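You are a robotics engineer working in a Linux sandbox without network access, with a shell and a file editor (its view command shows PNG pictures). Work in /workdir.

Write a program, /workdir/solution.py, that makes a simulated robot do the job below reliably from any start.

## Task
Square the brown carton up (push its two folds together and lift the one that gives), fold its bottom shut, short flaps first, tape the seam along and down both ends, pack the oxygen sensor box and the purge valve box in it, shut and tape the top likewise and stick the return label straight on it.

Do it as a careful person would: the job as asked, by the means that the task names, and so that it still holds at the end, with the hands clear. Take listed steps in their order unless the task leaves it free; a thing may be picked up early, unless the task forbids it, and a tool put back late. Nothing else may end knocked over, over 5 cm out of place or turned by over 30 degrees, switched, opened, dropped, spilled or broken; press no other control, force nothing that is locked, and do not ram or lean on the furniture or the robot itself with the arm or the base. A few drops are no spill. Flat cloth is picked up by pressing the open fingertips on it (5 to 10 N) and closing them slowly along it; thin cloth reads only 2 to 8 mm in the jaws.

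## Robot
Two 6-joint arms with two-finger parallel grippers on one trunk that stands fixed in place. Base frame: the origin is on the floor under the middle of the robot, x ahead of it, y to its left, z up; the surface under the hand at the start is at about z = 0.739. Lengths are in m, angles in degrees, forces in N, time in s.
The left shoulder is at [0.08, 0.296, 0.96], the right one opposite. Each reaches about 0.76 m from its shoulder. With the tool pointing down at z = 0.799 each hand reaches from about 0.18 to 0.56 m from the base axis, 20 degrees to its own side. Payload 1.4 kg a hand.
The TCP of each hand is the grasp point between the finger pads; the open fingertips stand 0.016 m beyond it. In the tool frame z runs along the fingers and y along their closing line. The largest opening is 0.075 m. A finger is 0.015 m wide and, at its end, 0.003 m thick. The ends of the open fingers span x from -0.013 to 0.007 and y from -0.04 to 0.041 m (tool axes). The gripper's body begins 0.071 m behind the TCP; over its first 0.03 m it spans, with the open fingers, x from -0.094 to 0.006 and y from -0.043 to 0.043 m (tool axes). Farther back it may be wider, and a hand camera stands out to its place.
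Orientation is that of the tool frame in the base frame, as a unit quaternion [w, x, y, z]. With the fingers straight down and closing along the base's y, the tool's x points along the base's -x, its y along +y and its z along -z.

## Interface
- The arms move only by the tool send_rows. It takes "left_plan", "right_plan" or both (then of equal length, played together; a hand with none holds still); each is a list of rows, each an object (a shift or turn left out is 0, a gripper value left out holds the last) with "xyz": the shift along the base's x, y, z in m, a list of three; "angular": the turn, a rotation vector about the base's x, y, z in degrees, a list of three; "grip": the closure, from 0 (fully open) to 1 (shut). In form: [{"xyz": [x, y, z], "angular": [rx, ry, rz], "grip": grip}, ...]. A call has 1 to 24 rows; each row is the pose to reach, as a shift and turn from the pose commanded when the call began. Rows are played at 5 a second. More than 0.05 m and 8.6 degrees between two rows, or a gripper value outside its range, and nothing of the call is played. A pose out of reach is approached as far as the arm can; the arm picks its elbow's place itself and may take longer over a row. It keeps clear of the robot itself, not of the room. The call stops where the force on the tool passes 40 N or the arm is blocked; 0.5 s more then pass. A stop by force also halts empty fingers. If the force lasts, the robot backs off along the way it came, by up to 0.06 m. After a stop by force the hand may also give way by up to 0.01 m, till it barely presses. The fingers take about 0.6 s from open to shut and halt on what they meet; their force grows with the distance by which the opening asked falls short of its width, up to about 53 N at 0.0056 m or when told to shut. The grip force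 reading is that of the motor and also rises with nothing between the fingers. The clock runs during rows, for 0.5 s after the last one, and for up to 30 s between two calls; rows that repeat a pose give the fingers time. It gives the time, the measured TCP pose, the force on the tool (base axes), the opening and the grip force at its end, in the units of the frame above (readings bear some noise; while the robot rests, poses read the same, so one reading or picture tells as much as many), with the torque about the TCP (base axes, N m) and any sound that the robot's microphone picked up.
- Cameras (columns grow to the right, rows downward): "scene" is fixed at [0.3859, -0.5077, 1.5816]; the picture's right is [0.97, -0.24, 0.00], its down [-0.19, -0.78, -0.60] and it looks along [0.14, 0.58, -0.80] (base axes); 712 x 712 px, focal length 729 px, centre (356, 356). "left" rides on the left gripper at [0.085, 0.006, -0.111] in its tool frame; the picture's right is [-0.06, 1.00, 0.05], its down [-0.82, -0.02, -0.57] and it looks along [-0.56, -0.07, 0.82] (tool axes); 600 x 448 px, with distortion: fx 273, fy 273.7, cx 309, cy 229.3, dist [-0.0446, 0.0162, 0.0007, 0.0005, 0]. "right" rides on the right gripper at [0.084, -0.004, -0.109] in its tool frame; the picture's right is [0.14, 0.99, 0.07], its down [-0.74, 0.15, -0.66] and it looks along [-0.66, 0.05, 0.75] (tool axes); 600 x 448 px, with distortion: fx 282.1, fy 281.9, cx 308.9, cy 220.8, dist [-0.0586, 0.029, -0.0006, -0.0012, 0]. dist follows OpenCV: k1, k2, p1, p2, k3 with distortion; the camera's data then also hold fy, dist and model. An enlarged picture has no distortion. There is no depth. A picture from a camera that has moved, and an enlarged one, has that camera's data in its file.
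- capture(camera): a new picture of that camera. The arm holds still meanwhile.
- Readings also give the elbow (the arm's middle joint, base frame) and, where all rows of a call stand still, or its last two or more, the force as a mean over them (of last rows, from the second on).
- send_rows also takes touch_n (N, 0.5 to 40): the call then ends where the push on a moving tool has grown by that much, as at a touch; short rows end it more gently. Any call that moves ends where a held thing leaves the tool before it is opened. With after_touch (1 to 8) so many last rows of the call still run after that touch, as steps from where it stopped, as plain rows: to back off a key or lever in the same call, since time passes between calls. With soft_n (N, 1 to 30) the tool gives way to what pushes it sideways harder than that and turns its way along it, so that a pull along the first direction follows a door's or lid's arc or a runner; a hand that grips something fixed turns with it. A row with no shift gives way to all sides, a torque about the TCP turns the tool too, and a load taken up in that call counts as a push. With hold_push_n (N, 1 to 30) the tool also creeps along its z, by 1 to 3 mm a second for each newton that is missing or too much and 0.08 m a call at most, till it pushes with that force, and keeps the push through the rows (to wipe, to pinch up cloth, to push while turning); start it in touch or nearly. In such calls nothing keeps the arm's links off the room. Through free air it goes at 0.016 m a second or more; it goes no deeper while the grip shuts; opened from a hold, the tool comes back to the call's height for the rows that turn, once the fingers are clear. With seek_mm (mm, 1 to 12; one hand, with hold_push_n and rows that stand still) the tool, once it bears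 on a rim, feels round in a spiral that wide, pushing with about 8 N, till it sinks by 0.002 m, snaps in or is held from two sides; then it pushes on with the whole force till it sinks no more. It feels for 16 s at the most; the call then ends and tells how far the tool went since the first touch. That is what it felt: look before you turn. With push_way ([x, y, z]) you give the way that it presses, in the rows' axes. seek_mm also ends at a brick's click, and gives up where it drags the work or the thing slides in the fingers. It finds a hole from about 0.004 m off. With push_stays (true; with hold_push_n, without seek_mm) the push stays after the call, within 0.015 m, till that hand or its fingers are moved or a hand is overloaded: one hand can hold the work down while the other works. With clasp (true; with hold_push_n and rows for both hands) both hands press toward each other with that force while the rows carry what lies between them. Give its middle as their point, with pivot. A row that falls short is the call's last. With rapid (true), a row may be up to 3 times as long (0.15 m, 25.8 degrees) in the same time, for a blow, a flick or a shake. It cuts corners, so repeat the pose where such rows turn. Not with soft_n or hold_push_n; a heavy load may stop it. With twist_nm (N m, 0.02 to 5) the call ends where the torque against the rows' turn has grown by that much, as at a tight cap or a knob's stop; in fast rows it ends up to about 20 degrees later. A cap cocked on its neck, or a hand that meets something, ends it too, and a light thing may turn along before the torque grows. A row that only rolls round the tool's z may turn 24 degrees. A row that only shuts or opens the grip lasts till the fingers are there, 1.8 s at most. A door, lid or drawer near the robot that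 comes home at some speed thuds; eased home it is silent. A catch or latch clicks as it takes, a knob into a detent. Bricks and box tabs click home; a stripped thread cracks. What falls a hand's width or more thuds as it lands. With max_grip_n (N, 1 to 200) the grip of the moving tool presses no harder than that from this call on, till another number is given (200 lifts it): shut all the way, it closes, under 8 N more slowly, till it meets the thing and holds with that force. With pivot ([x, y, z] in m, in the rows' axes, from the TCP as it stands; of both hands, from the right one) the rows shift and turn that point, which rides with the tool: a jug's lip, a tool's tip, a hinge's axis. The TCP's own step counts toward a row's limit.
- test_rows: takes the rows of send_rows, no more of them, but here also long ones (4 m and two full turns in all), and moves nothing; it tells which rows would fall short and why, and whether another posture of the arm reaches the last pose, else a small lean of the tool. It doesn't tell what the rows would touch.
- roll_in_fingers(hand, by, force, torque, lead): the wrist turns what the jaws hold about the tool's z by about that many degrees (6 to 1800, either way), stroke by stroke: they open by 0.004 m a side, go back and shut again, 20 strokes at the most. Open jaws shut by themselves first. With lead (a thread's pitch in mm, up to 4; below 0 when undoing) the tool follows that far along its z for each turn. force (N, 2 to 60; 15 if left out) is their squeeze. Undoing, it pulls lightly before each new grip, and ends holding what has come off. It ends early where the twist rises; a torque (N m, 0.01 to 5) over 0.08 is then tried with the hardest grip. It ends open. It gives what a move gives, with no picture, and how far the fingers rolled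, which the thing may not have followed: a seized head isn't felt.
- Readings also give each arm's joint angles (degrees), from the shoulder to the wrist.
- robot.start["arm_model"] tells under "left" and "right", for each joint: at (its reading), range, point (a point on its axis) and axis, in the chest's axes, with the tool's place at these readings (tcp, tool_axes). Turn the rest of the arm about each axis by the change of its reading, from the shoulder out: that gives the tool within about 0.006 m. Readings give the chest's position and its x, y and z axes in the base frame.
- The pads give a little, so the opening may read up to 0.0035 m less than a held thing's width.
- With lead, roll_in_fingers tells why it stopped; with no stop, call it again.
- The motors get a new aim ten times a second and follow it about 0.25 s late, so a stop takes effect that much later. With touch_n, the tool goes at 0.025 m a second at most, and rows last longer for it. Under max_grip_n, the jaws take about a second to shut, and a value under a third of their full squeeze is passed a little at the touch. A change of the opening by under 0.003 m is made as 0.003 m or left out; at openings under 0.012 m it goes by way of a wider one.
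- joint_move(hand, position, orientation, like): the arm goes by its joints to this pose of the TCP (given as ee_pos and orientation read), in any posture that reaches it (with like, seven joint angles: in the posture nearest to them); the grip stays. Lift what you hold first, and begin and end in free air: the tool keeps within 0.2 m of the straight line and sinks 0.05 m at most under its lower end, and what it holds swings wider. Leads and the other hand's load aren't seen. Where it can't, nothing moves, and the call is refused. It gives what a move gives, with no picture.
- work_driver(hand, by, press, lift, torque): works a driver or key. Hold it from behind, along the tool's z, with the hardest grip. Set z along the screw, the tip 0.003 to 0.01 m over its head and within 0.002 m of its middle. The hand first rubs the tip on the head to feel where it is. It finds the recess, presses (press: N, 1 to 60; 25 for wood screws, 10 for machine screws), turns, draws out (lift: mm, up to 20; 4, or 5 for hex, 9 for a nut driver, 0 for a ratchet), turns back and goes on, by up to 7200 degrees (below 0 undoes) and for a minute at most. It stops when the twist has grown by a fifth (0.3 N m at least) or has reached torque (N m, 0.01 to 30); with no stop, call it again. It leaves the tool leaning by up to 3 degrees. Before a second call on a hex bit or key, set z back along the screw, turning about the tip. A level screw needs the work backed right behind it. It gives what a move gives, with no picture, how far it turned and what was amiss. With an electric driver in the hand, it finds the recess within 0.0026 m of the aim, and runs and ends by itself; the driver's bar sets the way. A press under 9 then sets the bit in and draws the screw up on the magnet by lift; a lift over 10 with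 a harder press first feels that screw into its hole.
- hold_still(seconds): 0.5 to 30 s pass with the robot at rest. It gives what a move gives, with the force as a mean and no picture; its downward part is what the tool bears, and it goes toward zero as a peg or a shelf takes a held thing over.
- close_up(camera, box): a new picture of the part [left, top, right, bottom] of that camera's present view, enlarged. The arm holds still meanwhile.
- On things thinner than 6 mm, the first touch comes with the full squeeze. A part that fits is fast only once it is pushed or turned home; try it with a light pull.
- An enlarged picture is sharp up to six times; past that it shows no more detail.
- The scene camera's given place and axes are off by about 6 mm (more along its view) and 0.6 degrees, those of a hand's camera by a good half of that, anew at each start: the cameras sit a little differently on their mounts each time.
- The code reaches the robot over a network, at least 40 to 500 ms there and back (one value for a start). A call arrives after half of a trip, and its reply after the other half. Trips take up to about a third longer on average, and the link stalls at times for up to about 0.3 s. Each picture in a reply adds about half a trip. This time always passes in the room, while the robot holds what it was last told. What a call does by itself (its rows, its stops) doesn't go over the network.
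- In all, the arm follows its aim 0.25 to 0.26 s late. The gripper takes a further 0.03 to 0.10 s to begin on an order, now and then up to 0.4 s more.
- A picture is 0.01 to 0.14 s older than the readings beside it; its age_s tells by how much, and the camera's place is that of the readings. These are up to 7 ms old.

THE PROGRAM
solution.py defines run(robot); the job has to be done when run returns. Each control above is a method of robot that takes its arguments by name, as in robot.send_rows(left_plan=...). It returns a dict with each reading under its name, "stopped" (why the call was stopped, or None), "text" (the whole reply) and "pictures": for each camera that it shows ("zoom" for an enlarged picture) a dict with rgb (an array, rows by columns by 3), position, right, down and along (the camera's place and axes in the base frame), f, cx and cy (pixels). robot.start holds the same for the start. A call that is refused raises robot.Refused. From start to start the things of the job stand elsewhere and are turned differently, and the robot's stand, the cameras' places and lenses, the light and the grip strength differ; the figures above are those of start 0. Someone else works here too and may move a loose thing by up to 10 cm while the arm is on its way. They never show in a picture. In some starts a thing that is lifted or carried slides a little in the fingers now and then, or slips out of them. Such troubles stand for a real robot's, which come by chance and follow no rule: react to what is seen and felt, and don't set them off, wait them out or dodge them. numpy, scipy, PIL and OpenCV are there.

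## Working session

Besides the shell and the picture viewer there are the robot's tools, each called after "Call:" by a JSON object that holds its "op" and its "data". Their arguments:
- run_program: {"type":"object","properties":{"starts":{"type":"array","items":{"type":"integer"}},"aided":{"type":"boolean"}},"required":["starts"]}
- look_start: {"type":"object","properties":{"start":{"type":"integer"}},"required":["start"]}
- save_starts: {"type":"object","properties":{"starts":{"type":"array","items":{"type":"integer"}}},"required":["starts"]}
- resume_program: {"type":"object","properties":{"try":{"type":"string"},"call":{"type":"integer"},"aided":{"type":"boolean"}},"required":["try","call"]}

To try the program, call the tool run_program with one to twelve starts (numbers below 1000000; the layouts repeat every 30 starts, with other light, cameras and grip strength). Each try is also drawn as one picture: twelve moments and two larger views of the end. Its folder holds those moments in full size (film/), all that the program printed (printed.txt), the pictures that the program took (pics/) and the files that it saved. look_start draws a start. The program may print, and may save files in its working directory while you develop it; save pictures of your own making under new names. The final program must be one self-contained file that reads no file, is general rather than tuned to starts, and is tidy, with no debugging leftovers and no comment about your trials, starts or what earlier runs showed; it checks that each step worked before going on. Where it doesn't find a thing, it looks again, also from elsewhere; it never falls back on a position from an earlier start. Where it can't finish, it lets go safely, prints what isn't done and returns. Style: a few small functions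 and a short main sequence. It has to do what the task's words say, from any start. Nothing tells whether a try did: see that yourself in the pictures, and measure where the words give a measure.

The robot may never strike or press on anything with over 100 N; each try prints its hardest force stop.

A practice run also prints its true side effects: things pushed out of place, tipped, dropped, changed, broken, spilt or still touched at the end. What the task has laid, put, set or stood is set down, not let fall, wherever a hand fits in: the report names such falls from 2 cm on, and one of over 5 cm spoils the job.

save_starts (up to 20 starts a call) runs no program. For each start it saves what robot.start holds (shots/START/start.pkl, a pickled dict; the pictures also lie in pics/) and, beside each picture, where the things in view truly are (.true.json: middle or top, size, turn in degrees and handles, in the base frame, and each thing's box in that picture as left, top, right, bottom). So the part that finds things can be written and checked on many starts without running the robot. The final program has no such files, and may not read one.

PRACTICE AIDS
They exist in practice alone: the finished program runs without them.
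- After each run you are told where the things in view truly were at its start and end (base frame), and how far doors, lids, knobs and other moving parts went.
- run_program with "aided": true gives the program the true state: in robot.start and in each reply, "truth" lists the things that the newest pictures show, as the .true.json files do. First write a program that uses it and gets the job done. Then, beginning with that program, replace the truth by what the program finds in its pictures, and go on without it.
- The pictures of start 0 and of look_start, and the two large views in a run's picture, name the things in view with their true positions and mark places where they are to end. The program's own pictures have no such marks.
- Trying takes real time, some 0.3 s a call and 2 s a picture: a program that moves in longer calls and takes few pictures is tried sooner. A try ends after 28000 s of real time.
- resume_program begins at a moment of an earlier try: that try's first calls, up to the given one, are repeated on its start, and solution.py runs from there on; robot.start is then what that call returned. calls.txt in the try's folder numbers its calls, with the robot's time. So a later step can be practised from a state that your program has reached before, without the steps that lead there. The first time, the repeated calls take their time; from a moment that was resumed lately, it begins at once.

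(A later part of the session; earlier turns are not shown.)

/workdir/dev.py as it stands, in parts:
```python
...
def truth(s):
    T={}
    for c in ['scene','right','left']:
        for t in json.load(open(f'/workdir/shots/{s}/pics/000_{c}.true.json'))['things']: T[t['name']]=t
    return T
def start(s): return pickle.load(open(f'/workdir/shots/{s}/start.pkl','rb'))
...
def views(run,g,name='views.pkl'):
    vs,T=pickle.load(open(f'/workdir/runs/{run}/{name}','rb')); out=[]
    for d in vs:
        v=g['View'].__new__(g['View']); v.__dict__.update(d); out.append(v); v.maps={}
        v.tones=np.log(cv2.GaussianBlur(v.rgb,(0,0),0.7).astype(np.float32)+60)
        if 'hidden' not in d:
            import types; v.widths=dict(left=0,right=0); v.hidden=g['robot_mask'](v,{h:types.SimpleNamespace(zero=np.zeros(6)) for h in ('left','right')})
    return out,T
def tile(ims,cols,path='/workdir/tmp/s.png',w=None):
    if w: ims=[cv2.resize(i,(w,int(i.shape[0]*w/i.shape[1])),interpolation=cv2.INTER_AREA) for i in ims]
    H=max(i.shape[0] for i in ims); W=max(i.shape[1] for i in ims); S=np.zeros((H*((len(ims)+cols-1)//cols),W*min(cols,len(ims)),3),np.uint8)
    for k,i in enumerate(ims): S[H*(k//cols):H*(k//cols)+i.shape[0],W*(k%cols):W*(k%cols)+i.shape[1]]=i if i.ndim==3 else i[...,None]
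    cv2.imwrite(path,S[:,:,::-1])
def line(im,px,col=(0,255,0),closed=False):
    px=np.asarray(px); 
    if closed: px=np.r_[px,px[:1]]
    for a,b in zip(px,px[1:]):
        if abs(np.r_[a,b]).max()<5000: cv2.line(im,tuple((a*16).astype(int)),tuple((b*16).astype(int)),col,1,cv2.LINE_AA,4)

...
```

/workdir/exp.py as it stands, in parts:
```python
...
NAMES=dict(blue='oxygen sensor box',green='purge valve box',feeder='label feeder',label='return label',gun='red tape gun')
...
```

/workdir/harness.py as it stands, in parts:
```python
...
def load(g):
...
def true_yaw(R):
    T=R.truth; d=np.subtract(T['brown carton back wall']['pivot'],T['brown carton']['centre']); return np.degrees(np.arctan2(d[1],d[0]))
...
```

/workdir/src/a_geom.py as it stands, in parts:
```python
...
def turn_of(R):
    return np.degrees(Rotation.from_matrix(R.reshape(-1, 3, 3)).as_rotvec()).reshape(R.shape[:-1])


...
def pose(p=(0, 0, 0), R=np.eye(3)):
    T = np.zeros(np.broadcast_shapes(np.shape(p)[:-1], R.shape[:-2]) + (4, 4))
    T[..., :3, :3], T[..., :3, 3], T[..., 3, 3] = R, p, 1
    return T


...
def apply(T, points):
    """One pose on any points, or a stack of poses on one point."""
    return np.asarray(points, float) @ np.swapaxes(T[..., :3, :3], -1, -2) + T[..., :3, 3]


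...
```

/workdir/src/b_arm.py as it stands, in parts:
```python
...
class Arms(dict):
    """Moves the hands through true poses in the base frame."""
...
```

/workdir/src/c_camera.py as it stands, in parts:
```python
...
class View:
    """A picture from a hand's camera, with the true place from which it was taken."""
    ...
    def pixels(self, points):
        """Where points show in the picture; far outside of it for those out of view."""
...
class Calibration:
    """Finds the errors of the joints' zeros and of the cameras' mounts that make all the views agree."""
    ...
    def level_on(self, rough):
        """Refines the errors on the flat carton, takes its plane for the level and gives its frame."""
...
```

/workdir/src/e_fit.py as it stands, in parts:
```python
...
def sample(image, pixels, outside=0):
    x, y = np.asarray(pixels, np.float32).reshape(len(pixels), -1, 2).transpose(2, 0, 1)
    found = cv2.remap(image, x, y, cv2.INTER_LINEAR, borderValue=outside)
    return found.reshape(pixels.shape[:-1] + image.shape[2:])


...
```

```bash
cd /workdir && cat harness.py exp.py off.py dry.py dev.py tmp/stub.py
```

```text
"""development harness: logs calls, lets experiments resume."""
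import os,sys,glob,pickle,time,json,numpy as np
np.set_printoptions(precision=3,suppress=True,linewidth=160)
def load(g):
    for f in sorted(glob.glob('/workdir/src/*.py')): exec(compile(open(f).read(),f,'exec'),g)
    wr=g['within_reach']
    def within_reach(hand,T):
        U=wr(hand,T)
        if U is not T:
            d=np.linalg.norm(U[:3,3]-T[:3,3]); a=np.linalg.norm(g['turn_of'](U[:3,:3]@T[:3,:3].T))
            if (d>0.003 or a>8) and g.get('_last')!=(hand,LOG[0].n): g['_last']=(hand,LOG[0].n); print(f'  clamp {hand} {d*1000:.0f}mm {a:.0f}deg',g['solve_joints'](hand,T)[0].round())
        return U
    g['within_reach']=within_reach
LOG=[None]
class Log:
    def __init__(s,robot,n0=0):
        s.r=robot; s.start=robot.start; s.Refused=robot.Refused; s.n=n0; s.f=open('log.pkl','ab'); s.truth={}; s.t0=time.time()
        s.note(robot.start); s.hook=None; s.mem={}; s.A=None; LOG[0]=s
    def note(s,r):
        t=r.get('truth') if isinstance(r,dict) else None
        if t:
            s.fresh={x['name']:x for x in (t['things'] if isinstance(t,dict) else t)}
            s.truth.update(s.fresh)
    def __getattr__(s,name):
        fn=getattr(s.r,name)
        def call(**k):
            t=time.time(); r=fn(**k); s.n+=1; s.note(r)
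            pickle.dump(dict(n=s.n,arms={h:dict(a.__dict__) for h,a in s.A.items()} if s.A else None,mem=s.mem,name=name,args=k,dt=time.time()-t,reply={a:b for a,b in r.items() if a!='pictures'},pics=list(r.get('pictures',{}))),s.f); s.f.flush()
            if r.get('stopped'): print(f'[{s.n}] STOPPED',r['stopped'][:150])
            for key in r:
                if 'reach' in key or 'clear' in key: print(f'[{s.n}]',key,r[key])
            if s.hook: s.hook(name,r)
            return r
        return call
def readlog(run):
    d=run if str(run).startswith('/') else '/workdir/runs/'+run if isinstance(run,str) else glob.glob(f'/workdir/runs/{int(run):03d}_*')[0]
    out=[]
    with open(d+'/log.pkl','rb') as f:
        while True:
            try: out.append(pickle.load(f))
            except EOFError: return out
def state(R,tag='',cam='scene'):
    if cam: R.capture(camera=cam)
    T=R.fresh; c=T.get('brown carton',{})
    w=[(180-T['brown carton back wall']['now']) if 'back' in n else T[n]['now'] for n in T if n.endswith('wall')]
    f=lambda e:' '.join(f"{n[0].upper()}{T['brown carton %s %s flap'%(n,e)]['now']:.0f}" if 'brown carton %s %s flap'%(n,e) in T else n[0]+'?' for n in ('left','right','front','back'))
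    print(f'[{R.n}] {tag}: c',c.get('centre'),'yaw',c.get('yaw'),'tilt',c.get('tilt'),'wall',w[:1],'bot',f('bottom'),'top',f('top'))
def save(R,**k): pickle.dump(k,open(f'state_{R.n}.pkl','wb'))
def restore(run,n):
    return pickle.load(open(glob.glob(f'/workdir/runs/{int(run):03d}_*')[0]+f'/state_{n}.pkl','rb'))

def begin(robot,g,run=None,n=0):
    R=Log(robot,n)
    if run:
        L=[l for l in readlog(run) if l['n']<=n]
        assert L[-1]['n']==n
        for l in L: R.note(l['reply']); pickle.dump(l,R.f)
        R.note(robot.start)
        if 'left_ee_pos' not in R.start: R.start=[l['reply'] for l in L if 'left_ee_pos' in l['reply']][-1]
    A=g['Arms'](R); R.A=A
    if run:
        for h in A:
            A[h].__dict__.update(L[-1]['arms'][h]); A[h].note(R.start)
        R.mem=L[-1]['mem']
    return R,A
def mark(R,tag):
    R.hold_still(seconds=0.5); print('MARK',tag,R.n)
def calibrated(R,A,g):
    import dev
    views=g['look_around'](A); cal=g['Calibration'](A,views); c=R.truth['brown carton']
    C=cal.level_on(g['pose']([*c['centre'][:2],c['foot_top_z'][0]],g['rot']([0,0,1],c['yaw'])))
    R.mem['C']=C; R.mem['W']=C@g['inv'](g['pose']([*c['centre'][:2],c['foot_top_z'][0]],g['rot']([0,0,1],true_yaw(R))))
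    dev.saveviews(views,R.truth); mark(R,'calibrated'); return C
def true_yaw(R):
    T=R.truth; d=np.subtract(T['brown carton back wall']['pivot'],T['brown carton']['centre']); return np.degrees(np.arctan2(d[1],d[0]))
SIDES=('front','right','back','left')
def true_carton(R,g,cam='scene'):
    """pose (in the program's frame), opening and flaps from the truth"""
    if cam: R.capture(camera=cam)
    T=R.truth; F=R.fresh
    w=[(180-F[n]['now']) if 'back' in n else F[n]['now'] for n in F if n.endswith('wall')]; th=w[0] if w else T['brown carton right wall']['now']
    fl=np.array([T.get(f'brown carton {s} {e} flap',{}).get('now',0) for e in ('bottom','top') for s in SIDES])
    B=g['carton_blocks'](np.eye(4),th,fl); a=[];b=[]
    for k,s in enumerate(SIDES):
        for j,n in enumerate((f'brown carton {s} wall' if k else 'brown carton',f'brown carton {s} bottom flap',f'brown carton {s} top flap')):
            if n in F: a.append(B[3*k+j][0][:3,3]); b.append(F[n]['centre'])
    a,b=np.array(a),np.array(b); Rm=g['Rotation'].align_vectors(b-b.mean(0),a-a.mean(0))[0].as_matrix()
    return R.mem['W']@g['pose'](b.mean(0)-Rm@a.mean(0),Rm),th,fl
def true_blocks(R,g,skip=()):
    W=R.mem['W']; z=R.mem['C'][2,3]; pose,rot,vec=g['pose'],g['rot'],g['vec']
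    B=[(pose((0.75,-0.2,z-0.05)),vec(0.5,1,0.05))]
    for n in ('oxygen sensor box','purge valve box','label feeder','return label','red tape gun'):
        if n in R.truth and n not in skip: t=R.truth[n]; B.append((W@pose(t['centre'],rot([0,0,1],t['yaw'])),np.array(t['size'])/2))
    return B
# helpers for experiments; exec'd into solution globals
import time,pickle
from harness import state,mark
def tip(p,R): return pose(vec(*p)-R@FINGER_END,R)
def other(A,h): o=A[OTHER[h]]; return arm_balls(o.hand,solve_joints(o.hand,o.goal)[0],o.width)
def fat(blocks,d=0.008): return [(T,h+d) for T,h in blocks]
def go(A,h,T,blocks,held=(),**k):
    way,r=plan_way(h,A[h].goal,T,blocks,other(A,h),A[h].width,held)
    if r>0.7: print('  way risk',h,round(float(r),2))
    return A.move(0.22,40,**{h:way},**k)
ROLLER=vec(0.1425,-0.051,0)
def gun_at(p,forward,raise_):
    f=unit(forward); Rg=np.column_stack([f,Z,np.cross(f,Z)])@rot(Z,-raise_)
    return pose(p,Rg)@pose(-ROLLER)
def look_from(A,h,cam,P,env,M):
    def T(x): return pose(cam,leaning(*x.T))@pose(-M[:3,3])
    x,c=search(lambda x:risk(h,T(x),env,other(A,h),touching=0)+8*(1-((T(x)@M)[:,:3,:3]@unit([0,-0.42,1]))@unit(P-cam)),(-60,-120,-170),(120,120,170))
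    if c>0.5: print('  look cost',c)
    go(A,h,T(x),env)
def zoom(R,A,h,P,half=70):
    v=View(A,h); p=np.clip(v.pixels(P),half,(600-half,448-half)); return R.close_up(camera=h,box=[int(a) for a in (p[0]-half,p[1]-half*.75,p[0]+half,p[1]+half*.75)])
DEV={}; QUIET=("bend",)
def note(what,hand,value,least=0.0):
    if value>=least and not what.startswith(QUIET): print(f'  {what} {hand} {value:.2f}')
def cdiff(a,b):
    d=difference(a.frame,b.frame); return f"d {(d[:3]*1000).round()} {d[3:].round(1)} open {a.opening-b.opening:.1f} flaps {(a.flaps-b.flaps).round()}"
def canon(t,e):
    alt=[t,Carton(t.frame@turned(Y,180),t.opening,t.flaps[[2,3,0,1,6,7,4,5]])]; alt+=[c.reversed() for c in alt]
    return min(alt,key=lambda c:length(difference(c.frame,e.frame)[3:]))
def probe(tag,expect=None):
    R=DEV.get('R')
    if R is None or not R.truth: return
    e=expect or DEV['B'].carton; t=canon(Carton(*harness.true_carton(R,globals())),e); d=difference(t.frame,e.frame)
    print(f"[{R.n}] {tag}: off {(d[:3]*1000).round().astype(int)} {d[3:].round(1)} open {t.opening:.0f} flaps {t.flaps.round().astype(int)}",'F',*[R.A[h].force.round().astype(int) for h in HANDS]); return t
def resume(robot,run,n):
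    R,A=harness.begin(robot,globals(),run,n); W=R.mem['W']; DEV['R']=R
    for h in HANDS:
        if np.allclose(getattr(A[h],'mount',np.eye(4)),np.eye(4)): View(A,h)
    things={k:(W@pose(t['centre'],rot(Z,t['yaw'])),np.array(t['size'])/2) for k,n in dict(blue='oxygen sensor box',green='purge valve box',feeder='label feeder',label='return label',gun='red tape gun').items() for t in [R.truth.get(n)] if t}
    B=DEV['B']=Bench(A,R.mem['C'][2,3],Carton(*harness.true_carton(R,globals())),things)
    return R,A,B
def sync(B): B.carton=canon(Carton(*harness.true_carton(DEV['R'],globals())),B.carton)
def taping(R,A,B):
    g=gun_grasp(1); F=B.carton.face(); U=F[:3,0]
    def Q(u,z,a,v=0): return gun_at(apply(F,(u,v,z)),U,a)@g
    def rep(tag,cams=(),box=None):
        if 'R' not in DEV: return
        for c in cams: R.capture(camera=c)
        if box: R.close_up(camera='scene',box=box)
        print(R.n,tag,(1000*apply(inv(F),apply(A['right'].at(),A['right'].end))).round(),(A['right'].force@F[:3,:3]).round(1),[k for k in R.fresh if 'carton' not in k and k not in ('oxygen sensor box', 'purge valve box', 'return label', 'red tape gun', 'label feeder','leaflet')] or '',A.reply.get('heard',''))
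    return F,U,Q,rep
def probe_tape():
    if 'R' not in DEV: return
    R=DEV['R']; A=R.A; F=DEV['B'].carton.face()
    print(R.n,(1000*apply(inv(F),apply(A['right'].at(),A['right'].end))).round().astype(int),(A['right'].force@F[:3,:3]).round().astype(int),A.reply.get('heard','').replace(', ',''))
def spot(B,x,y,a,end): return pose((x,y,B.level),rot(Z,a)@rot(X,90*end))
NAMES=dict(blue='oxygen sensor box',green='purge valve box',feeder='label feeder',label='return label',gun='red tape gun')
def true_thing(k):
    R=DEV['R']; t=R.truth[NAMES[k]]; return R.mem['W']@pose(t['centre'],rot(Z,t['yaw'])),np.array(t['size'])/2
def why(hand,T,blocks,balls=None,width=0.0,held=(),touching=6):
    q,spare=solve_joints(hand,T); m,r=arm_balls(hand,q,width,held)
    names=['fing']*24+['body']*9+['wrist']*3+['brack']*4+['cam']+['l3']*3+['fore']*4+['elbow']+['upper']*2+['held']*len(held)
    o=[]
    for tag,bl,ba in (('table',blocks[:1],None),('things',blocks[1:],None),('trunk',TRUNK,None),('arm',[],balls)):
        g=gaps(m,r,bl,ba); k=touching+np.argmin((g/np.clip(r,0.005,0.022))[touching:])
        if g[k]<0.6*np.clip(r[k],0.005,0.022): o.append('%s-%s %.0f'%(names[k],tag,1000*g[k]))
    return '%s spare %.0f %s'%(q.round().astype(int),spare,' '.join(o))
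import sys,types; sys.path.insert(0,'/workdir')
import harness,dev; harness.load(globals()); exec(open('/workdir/exp.py').read())
def note(*a): pass
def fake(carton,things={}):
    arms={h:types.SimpleNamespace(hand=h,goal=tool_pose(h,vec(40*SIDE[h],-20,100,60,0,0)),width=0.0,held=()) for h in HANDS}
    return Bench(arms,0.74,carton.at_height(0.74),dict(things))
def lying(x,y,a,t=0,flaps=np.zeros(8),opening=90): return Carton(pose((x,y,0.9),rot(Z,a)@rot(X,t)),opening,flaps).at_height(0.74)
def layout(s):
    T=dev.truth(s); c=T.get('brown carton')
    if not c: return None
    things={k:(pose((*t['centre'][:2],0.74+t['size'][2]/2),rot(Z,t['yaw'])),np.array(t['size'])/2) for k,n in dict(blue='oxygen sensor box',green='purge valve box',feeder='label feeder',gun='red tape gun').items() for t in [T.get(n)] if t}
    return c['centre'][0],c['centre'][1],c['yaw'],things
class FakeRobot:
    """plays rows without physics"""
    def __init__(s,start): s.start=start; s.r=dict(start); s.n=0; s.T={h:read_pose(start,h) for h in HANDS}; harness.LOG[0]=s
    def send_rows(s,**k):
        s.n+=1
        for h in HANDS:
            if h+'_plan' in k:
                a=s.A[h]; T=inv(a.stand)@a.goal; q=solve_joints(h,T)[0]; f=link_frames(h,q); T=tool_pose(h,q-a.zero-joint_give(weight_torques(f)+a.burden(f),a.way))
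                s.r[h+'_ee_pos']=T[:3,3]; s.r[h+'_orientation']=np.roll(Rotation.from_matrix(T[:3,:3]).as_quat(),1)
                if 'grip' in k[h+'_plan'][-1]: s.r[h+'_grip_width']=0.075*(1-k[h+'_plan'][-1]['grip'])
        return dict(s.r,stopped=None,text='')
def dry(run,n):
    L=[l for l in harness.readlog(run) if l['n']<=n]; st=[l['reply'] for l in L if 'left_ee_pos' in l['reply']][-1]
    R=FakeRobot(st); A=R.A=Arms(R)
    for h in A: A[h].__dict__.update(L[-1]['arms'][h]); A[h].note(st)
    R.mem=L[-1]['mem']; R.truth={}
    for l in L: harness.Log.note(R,l['reply'])
    W=R.mem['W']; things={k:(W@pose(t['centre'],rot(Z,t['yaw'])),np.array(t['size'])/2) for k,n in dict(blue='oxygen sensor box',green='purge valve box',feeder='label feeder',label='return label',gun='red tape gun').items() for t in [R.truth.get(n)] if t}
    return R,A,Bench(A,R.mem['C'][2,3],Carton(*harness.true_carton(R,globals(),None)),things)
def note(what,hand,value,least=0.0):
    if not what.startswith('bend'): print(f'  {what} {hand} {value:.2f}')
exec(open('/workdir/off.py').read()); exec(open('/workdir/tmp/e.py').read())
def mark(*a): pass
ex(*dry(*FROM))
import json,pickle,numpy as np,cv2
def truth(s):
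    T={}
    for c in ['scene','right','left']:
        for t in json.load(open(f'/workdir/shots/{s}/pics/000_{c}.true.json'))['things']: T[t['name']]=t
    return T
def start(s): return pickle.load(open(f'/workdir/shots/{s}/start.pkl','rb'))
def loadpic(path):
    p=json.load(open(path[:-4]+'.json'))
    p={k:(np.array(v) if isinstance(v,list) else v) for k,v in p.items()}
    p['rgb']=cv2.imread(path)[:,:,::-1].copy()
    return p
def project(p,P):
    d=np.asarray(P,float)-p['position']
    z=d@p['along']; z=np.where(z>1e-3,z,np.nan)
    x=d@p['right']/z; y=d@p['down']/z
    if 'dist' in p:
        k1,k2,p1,p2,k3=p['dist']; r=x*x+y*y; g=1+k1*r+k2*r*r+k3*r**3
        x,y=x*g+2*p1*x*y+p2*(r+2*x*x),y*g+p1*(r+2*y*y)+2*p2*x*y
    return np.stack([p['cx']+p['f']*x,p['cy']+p.get('fy',p['f'])*y],-1)
def topview(p,z,x0=0.0,x1=1.0,y0=-0.9,y1=0.6,res=0.003):
    X,Y=np.meshgrid(np.arange(x1,x0,-res),np.arange(y1,y0,-res),indexing='ij')
    uv=np.nan_to_num(project(p,np.stack([X,Y,np.full_like(X,z)],-1)),nan=-9).astype(np.float32)-0.5
    return cv2.remap(p['rgb'],uv[...,0],uv[...,1],cv2.INTER_LINEAR)
def views(run,g,name='views.pkl'):
    vs,T=pickle.load(open(f'/workdir/runs/{run}/{name}','rb')); out=[]
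    for d in vs:
        v=g['View'].__new__(g['View']); v.__dict__.update(d); out.append(v); v.maps={}
        v.tones=np.log(cv2.GaussianBlur(v.rgb,(0,0),0.7).astype(np.float32)+60)
        if 'hidden' not in d:
            import types; v.widths=dict(left=0,right=0); v.hidden=g['robot_mask'](v,{h:types.SimpleNamespace(zero=np.zeros(6)) for h in ('left','right')})
    return out,T
def tile(ims,cols,path='/workdir/tmp/s.png',w=None):
    if w: ims=[cv2.resize(i,(w,int(i.shape[0]*w/i.shape[1])),interpolation=cv2.INTER_AREA) for i in ims]
    H=max(i.shape[0] for i in ims); W=max(i.shape[1] for i in ims); S=np.zeros((H*((len(ims)+cols-1)//cols),W*min(cols,len(ims)),3),np.uint8)
    for k,i in enumerate(ims): S[H*(k//cols):H*(k//cols)+i.shape[0],W*(k%cols):W*(k%cols)+i.shape[1]]=i if i.ndim==3 else i[...,None]
    cv2.imwrite(path,S[:,:,::-1])
def line(im,px,col=(0,255,0),closed=False):
    px=np.asarray(px); 
    if closed: px=np.r_[px,px[:1]]
    for a,b in zip(px,px[1:]):
        if abs(np.r_[a,b]).max()<5000: cv2.line(im,tuple((a*16).astype(int)),tuple((b*16).astype(int)),col,1,cv2.LINE_AA,4)

def saveviews(vs,T,name='views.pkl'): pickle.dump(([{k:x for k,x in v.__dict__.items() if k not in('tones','maps')} for v in vs],T),open(name,'wb'))
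def overlay(g,v,blocks,colour='brown',reach=4,spacing=0.008):
    im=v.rgb.copy(); im[v.hidden>0]=im[v.hidden>0]//2+np.array([0,0,50],np.uint8)
    index,local,at,way,found=g['find_edges'](v,blocks,colour,reach,spacing)
    if len(index):
        px=v.pixels(g['on_blocks'](blocks,index,local))
        for p,a,f in zip(px,at,found): cv2.circle(im,tuple((p*16).astype(int)),20,(0,255,0) if f and np.linalg.norm(p-a)<2 else (255,0,0),-1,cv2.LINE_AA,4)
    return im
import sys; sys.path.insert(0,'/workdir')
import harness,dev; harness.load(globals()); exec(open('/workdir/exp.py').read()); exec(open('/workdir/tmp/e.py').read())
def run(robot):
    ex(*resume(robot,*FROM))
```

```bash
cd /workdir && cat runs/017_start0/solution.py | head -70; echo ------; cat runs/019_start0/solution.py | head -60; echo; cat tmp/e.py; python3 - <<'E'
import pickle
vs,T=pickle.load(open('/workdir/runs/082_start1/views.pkl','rb'))
print(list(vs[0].keys()))
for k,t in T.items():
    if 'flap' not in k and 'wall' not in k: print(k,{a:b for a,b in t.items() if a!='name'})
E
```

```text
import sys; sys.path.insert(0,'/workdir')
import harness,dev,time,pickle; harness.load(globals()); from harness import state,mark
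def tip(p,R): return pose(vec(*p)-R@FINGER_END,R)
def run(robot):
    R,A=harness.begin(robot,globals())
    C=harness.calibrated(R,A,globals())
    def rep(tag,cam=None):
        print(' ',*[f"{(apply(inv(C)@A[h].at(),FINGER_END)*1000).round(1)} {A[h].force}" for h in HANDS]); state(R,tag,cam)
    RL=aim([0,sind(30),-cosd(30)],-X); RR=aim([-sind(40),0,-cosd(40)],-Y)
    L=lambda *p:C@tip(p,RL); Q=lambda *p:C@tip(p,RR)
    A.swing(left=L(0.025,-0.15,0.06),right=Q(0.305,-0.035,0.06))
    A.move(0.06,left=L(0.025,-0.15,0.006),right=Q(0.305,-0.035,0.003)); rep('down','left')
    A.move(0.03,left=L(0.025,-0.130,0.006)); rep('in','left')
    A.move(0.005,left=L(0.025,-0.131,0.004),push=dict(left=-12*Z)); rep('press','left')
    A.move(0.03,right=Q(0.283,-0.035,0.003)); rep('touch','right')
    mark(R,'pinned')
    for a in (5,10,20,30,45):
        A.move(0.03,right=Q(0.115+0.17*cosd(a),-0.035,0.17*sind(a)-0.003),push=dict(right=-3*C[:3,0])); rep(a,'scene')
    R.capture(camera='left'); R.capture(camera='right')
------
import sys; sys.path.insert(0,'/workdir')
import harness,dev,time,pickle; harness.load(globals()); from harness import state,mark
def tip(p,R): return pose(vec(*p)-R@FINGER_END,R)
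def run(robot):
    R,A=harness.begin(robot,globals(),'017_start0',45); C=R.mem['C']
    def rep(tag,cam='scene'):
        print(' ',*[f"{(apply(inv(C)@A[h].at(),FINGER_END)*1000).round()} {A[h].force}" for h in HANDS[1:]],end=''); R.capture(camera=cam); print(tag,[R.fresh[n]['now'] for n in R.fresh if n.endswith('t wall')],R.fresh.get('brown carton',{}).get('tilt'))
    RR=aim([-sind(55),0,-cosd(55)],-Y)
    def Q(a,off=0.0035,r=0.165): return C@tip((0.117+r*cosd(a)+off*sind(a),-0.035,0.0035+r*sind(a)-off*cosd(a)),RR)
    a0=45
    for a1,a2,hold in ((92,5,0.5),(92,5,20),(120,10,0.5),(150,20,0.5),(170,20,0.5)):
        A.move(0.12,right=[Q(a) for a in np.arange(a0,a1+1,5)]); R.hold_still(seconds=hold); rep(a1)
        A.move(0.12,right=[Q(a) for a in np.arange(a1,a2-1,-5)]); rep(f'back {a2}'); a0=a2

def ex(R,A,B):
    real='R' in DEV
    B.carton=B.carton.reversed(); face=B.carton.face(); B.things.pop('label')
    def see(tag,box=[110,280,350,460]):
        if real:
            R.close_up(camera='scene',box=box); t=R.fresh.get('return label'); print(R.n,tag,t and [t[k] for k in ('yaw','tilt','foot_top_z')],t and apply(inv(face)@R.mem['W'],t['centre']),A['left'].width,A['left'].force,A['right'].force,A.reply.get('heard',''))
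    def G(u,z,p): return face@fingertip(vec(u,0.043,z),rot(Y,p)@aim(X,Y))
    def P(u,v,z): return fingertip(apply(face,vec(u,0.043+v,z)),leaning(20,30,60))
    print(why('right',P(0.0,0,0),B.blocks(),B.balls('left',G(-0.043,0.007,25))),why('left',G(-0.043,0.007,25),B.blocks(),None,0.01))
    A.move(0.05,left=[G(-0.016,0.075,30),G(-0.016,0.066,30),G(-0.034,0.04,27),G(-0.042,0.008,25)]); see('down')
    B.go('right',P(0.03,0,0.03),1); A.move(0.05,right=P(0.03,0,0.002)); press(A,'right',-8*Z); see('pressed')
    A.grip('left',0.85); see('open')
    A.move(0.04,left=G(-0.09,0.012,25)); see('off')
    B.withdraw('left')
    A.move(0.04,push=dict(right=-6*Z),right=P(-0.048,0,0.002)); see('wiped')
    B.withdraw('right'); see('done'); probe('end')
    if real: R.hold_still(seconds=10); see('later')
FROM=('080_start0',492)
['hand', 'rgb', 'lens', 'distortion', 'mount', 'joints', 'widths', 'tool', 'frame', 'origin', 'hidden']
brown carton {'centre': [0.448, -0.204, 0.736], 'size': [0.24, 0.101, 0.004], 'yaw': -108.0, 'tilt': 0, 'foot_top_z': [0.734, 0.737]}
oxygen sensor box {'centre': [0.381, 0.157, 0.751], 'size': [0.116, 0.041, 0.035], 'yaw': 94.0, 'tilt': 0, 'foot_top_z': [0.734, 0.769]}
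brown carton inside {'top': [0.405, -0.19, 0.822], 'size': [0.228, 0.158], 'yaw': -108.0}
purge valve box {'centre': [0.447, 0.035, 0.754], 'size': [0.082, 0.048, 0.041], 'yaw': 77.0, 'tilt': 0, 'foot_top_z': [0.734, 0.774]}
return label {'centre': [0.584, 0.048, 0.809], 'size': [0.076, 0.114, 0.0], 'yaw': -129.0, 'tilt': 0, 'foot_top_z': [0.808, 0.81]}
leaflet {'centre': [0.689, -0.309, 0.866], 'size': [0.42, 0.193, 0.265], 'yaw': -103.0, 'tilt': 0, 'foot_top_z': [0.734, 0.999]}
red tape gun {'centre': [0.388, -0.58, 0.763], 'size': [0.307, 0.125, 0.058], 'yaw': 33.0, 'tilt': 0, 'foot_top_z': [0.734, 0.792], 'handles': [[0.32, -0.646, 0.763]]}
label feeder {'centre': [0.604, 0.032, 0.771], 'size': [0.12, 0.118, 0.075], 'yaw': -129.0, 'tilt': 0, 'foot_top_z': [0.734, 0.809]}
```

```bash
cd /workdir && mkdir -p cache && cat > tmp/mkcache.py <<'E'
exec(open('/workdir/off.py').read())
import time
for run in sys.argv[1:]:
    s=int(run.split('start')[1]); t0=time.time()
    vs,T=dev.views(run,globals()); R=types.SimpleNamespace(start=dev.start(s),truth=T); A=Arms(R)
    cal=Calibration(A,vs); t1=time.time()
    raw=[v.frame.copy() for v in vs]
    c=T['brown carton']; C=cal.level_on(pose([*c['centre'][:2],c['foot_top_z'][0]],rot(Z,c['yaw'])))
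    W=C@inv(pose([*c['centre'][:2],c['foot_top_z'][0]],rot(Z,harness.true_yaw(R))))
    pickle.dump(([{k:x for k,x in v.__dict__.items() if k not in('tones','maps')} for v in vs],T,C,W,raw),open(f'/workdir/cache/{s}.pkl','wb'))
    print(s,'%.1f %.1f'%(t1-t0,time.time()-t1),(1000*(C[:3,3]-[*c['centre'][:2],c['foot_top_z'][0]])).round(1),turn_of(W[:3,:3]).round(2),[n for n in T if 'carton' not in n],flush=True)
E
(OMP_NUM_THREADS=1 python3 tmp/mkcache.py 082_start{1,2,3,4,5,8,9,10} > tmp/c1.txt 2>&1 &) ; OMP_NUM_THREADS=1 python3 tmp/mkcache.py 082_start{11,14,15,18} 016_start{7,16} 017_start0; sleep 15; cat tmp/c1.txt
```

```text
11 2.3 1.8 [-2.2  6.9 -6.7] [0.   0.   0.61] ['oxygen sensor box', 'purge valve box', 'return label', 'label feeder', 'red tape gun']
14 3.0 2.0 [-8.5  2.8 -0.3] [0.   0.   0.51] ['oxygen sensor box', 'purge valve box', 'return label', 'label feeder', 'red tape gun']
15 2.3 2.1 [-14.6  -8.7  -4.4] [ 0.    0.   -2.06] ['oxygen sensor box', 'purge valve box', 'return label', 'label feeder', 'red tape gun']
18 2.6 2.0 [ 7.9  8.9 -2.3] [0.   0.   2.15] ['oxygen sensor box', 'purge valve box', 'return label', 'label feeder', 'red tape gun']
1 2.0 1.8 [-16.9   2.7  -3.9] [0.  0.  0.3] ['oxygen sensor box', 'purge valve box', 'return label', 'leaflet', 'red tape gun', 'label feeder']
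2 2.3 1.8 [ 6.5  3.6 -3.2] [0.   0.   0.27] ['oxygen sensor box', 'purge valve box', 'return label', 'label feeder', 'red tape gun']
3 2.6 1.9 [-1.3  2.9 -2.1] [ 0.    0.   -0.22] ['oxygen sensor box', 'purge valve box', 'return label', 'label feeder', 'red tape gun', 'leaflet']
4 3.2 1.9 [ 7.3  5.5 -5.8] [0.   0.   0.94] ['oxygen sensor box', 'purge valve box', 'return label', 'label feeder', 'red tape gun']
5 2.5 2.0 [-6.4 -3.6  1.1] [ 0.    0.   -0.35] ['oxygen sensor box', 'purge valve box', 'return label', 'label feeder', 'red tape gun']
8 2.2 1.8 [ 6.9 14.4 -3.9] [0.   0.   2.45] ['oxygen sensor box', 'purge valve box', 'return label', 'label feeder', 'red tape gun', 'leaflet']
9 2.1 1.8 [ 4.6 -2.  -6.7] [ 0.    0.   -0.19] ['oxygen sensor box', 'purge valve box', 'return label', 'label feeder', 'red tape gun']Traceback (most recent call last):
  File "/workdir/tmp/mkcache.py", line 5, in <module>
    vs,T=dev.views(run,globals()); R=types.SimpleNamespace(start=dev.start(s),truth=T); A=Arms(R)
         ~~~~~~~~~^^^^^^^^^^^^^^^
  File "/workdir/dev.py", line 31, in views
    import types; v.widths=dict(left=0,right=0); v.hidden=g['robot_mask'](v,{h:types.SimpleNamespace(zero=np.zeros(6)) for h in ('left','right')})
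                                                          ~~~~~~~~~~~~~~~^^^^^^^^^^^^^^^^^^^^^^^^^^^^^^^^^^^^^^^^^^^^^^^^^^^^^^^^^^^^^^^^^^^^^^^^^
  File "/workdir/src/e_fit.py", line 19, in robot_mask
    pixels = view.pixels(apply(arm.stand, hull))
                               ^^^^^^^^^
AttributeError: 'types.SimpleNamespace' object has no attribute 'stand'
```

```bash
cd /workdir && sed -i "s/types.SimpleNamespace(zero=np.zeros(6))/types.SimpleNamespace(zero=np.zeros(6),stand=np.eye(4))/" dev.py && OMP_NUM_THREADS=1 python3 tmp/mkcache.py 016_start{7,16} 017_start0; tail -1 tmp/c1.txt
cat >> off.py <<'E'
def cached(s):
    vs,T,C,W,raw=pickle.load(open(f'/workdir/cache/{s}.pkl','rb')); out=[]
    for d in vs:
        v=View.__new__(View); v.__dict__.update(d); out.append(v); v.maps={}; v.tones=np.log(cv2.GaussianBlur(v.rgb,(0,0),0.7).astype(np.float32)+60)
    true={k:(W@pose(t['centre'],rot(Z,t['yaw'])),np.array(t['size'])/2) for k,n in dict(NAMES,leaflet='leaflet').items() for t in [T.get(n) or dev.truth(s).get(n)] if t}
    return out,true,C,raw
CACHED=(0,1,2,3,4,5,7,8,9,10,11,14,15,16,18)
E
cat > tmp/v.py <<'E'
exec(open('/workdir/off.py').read())
vs,true,C,raw=cached(int(sys.argv[1])); dev.tile([v.rgb for v in vs],4,w=450)
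E
python3 tmp/v.py 1
```

```text
7 2.0 1.8 [-11.  -20.5  -2.8] [ 0.    0.   -2.46] ['oxygen sensor box', 'purge valve box', 'return label', 'label feeder', 'red tape gun']
16 2.4 1.8 [ 0.8  2.3 -2.7] [0.   0.   0.46] ['oxygen sensor box', 'purge valve box', 'return label', 'label feeder', 'red tape gun', 'leaflet']
0 2.5 1.9 [-4.1  8.5 -3.8] [0.   0.   1.04] ['oxygen sensor box', 'purge valve box', 'return label', 'label feeder', 'red tape gun']
10 2.1 1.9 [-3.6  1.   0.9] [0.   0.   0.46] ['oxygen sensor box', 'purge valve box', 'return label', 'red tape gun', 'label feeder', 'leaflet']
```

View /workdir/tmp/s.png

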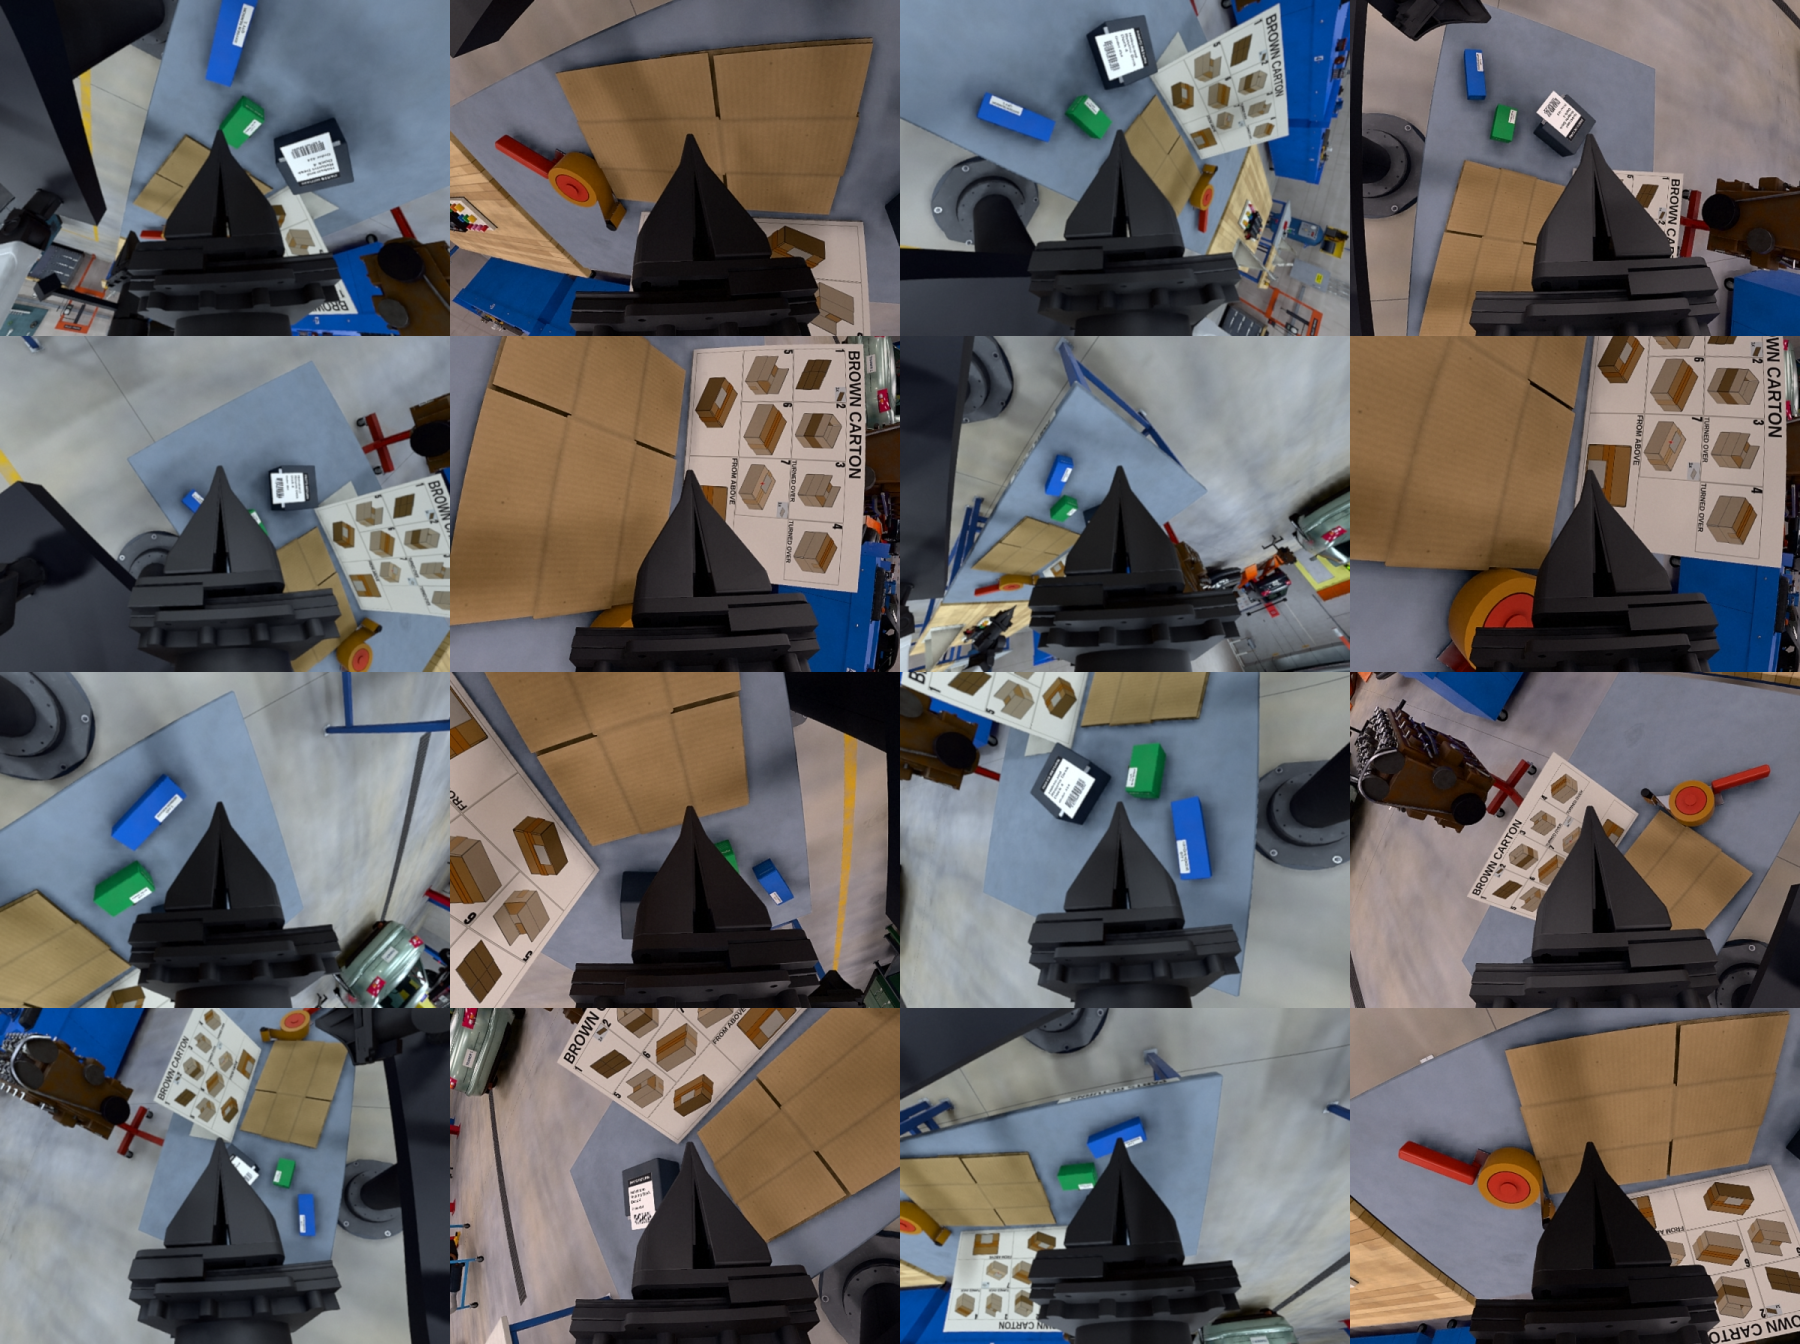

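```bash
cd /workdir && cat > tmp/v.py <<'E'
exec(open('/workdir/off.py').read())
import warnings; warnings.simplefilter('ignore')
ims=[]; res=0.003
for s in CACHED:
    vs,true,C,raw=cached(s); z=C[2,3]
    gx,gy=np.meshgrid(np.arange(0.95,0.1,-res),np.arange(0.7,-1.0,-res),indexing='ij'); P=vec(gx,gy,z); st=[]
    for v in vs:
        px=v.pixels(P); im=sample(v.rgb,px).astype(float); im[sample(v.hidden,px,1)>0]=np.nan; st.append(im)
    im=np.nan_to_num(np.nanmedian(st,0)).astype(np.uint8)
    to=lambda p:np.c_[(0.7-p[:,1])/res,(0.95-p[:,0])/res]
    for k,(T,h) in true.items(): dev.line(im,to(apply(T,h*np.array([(1,1,0),(1,-1,0),(-1,-1,0),(-1,1,0)]))),closed=True)
    for x in (0.2,0.4,0.6):
        for y in (-0.3,0,0.3): cv2.circle(im,tuple(to(np.array([[x,y]]))[0].astype(int).tolist()),2,(255,255,0),-1)
    cv2.putText(im,str(s),(5,25),0,0.9,(255,0,0),2); ims.append(im)
dev.tile(ims,3)
E
python3 tmp/v.py
```

```text
(no output)
```

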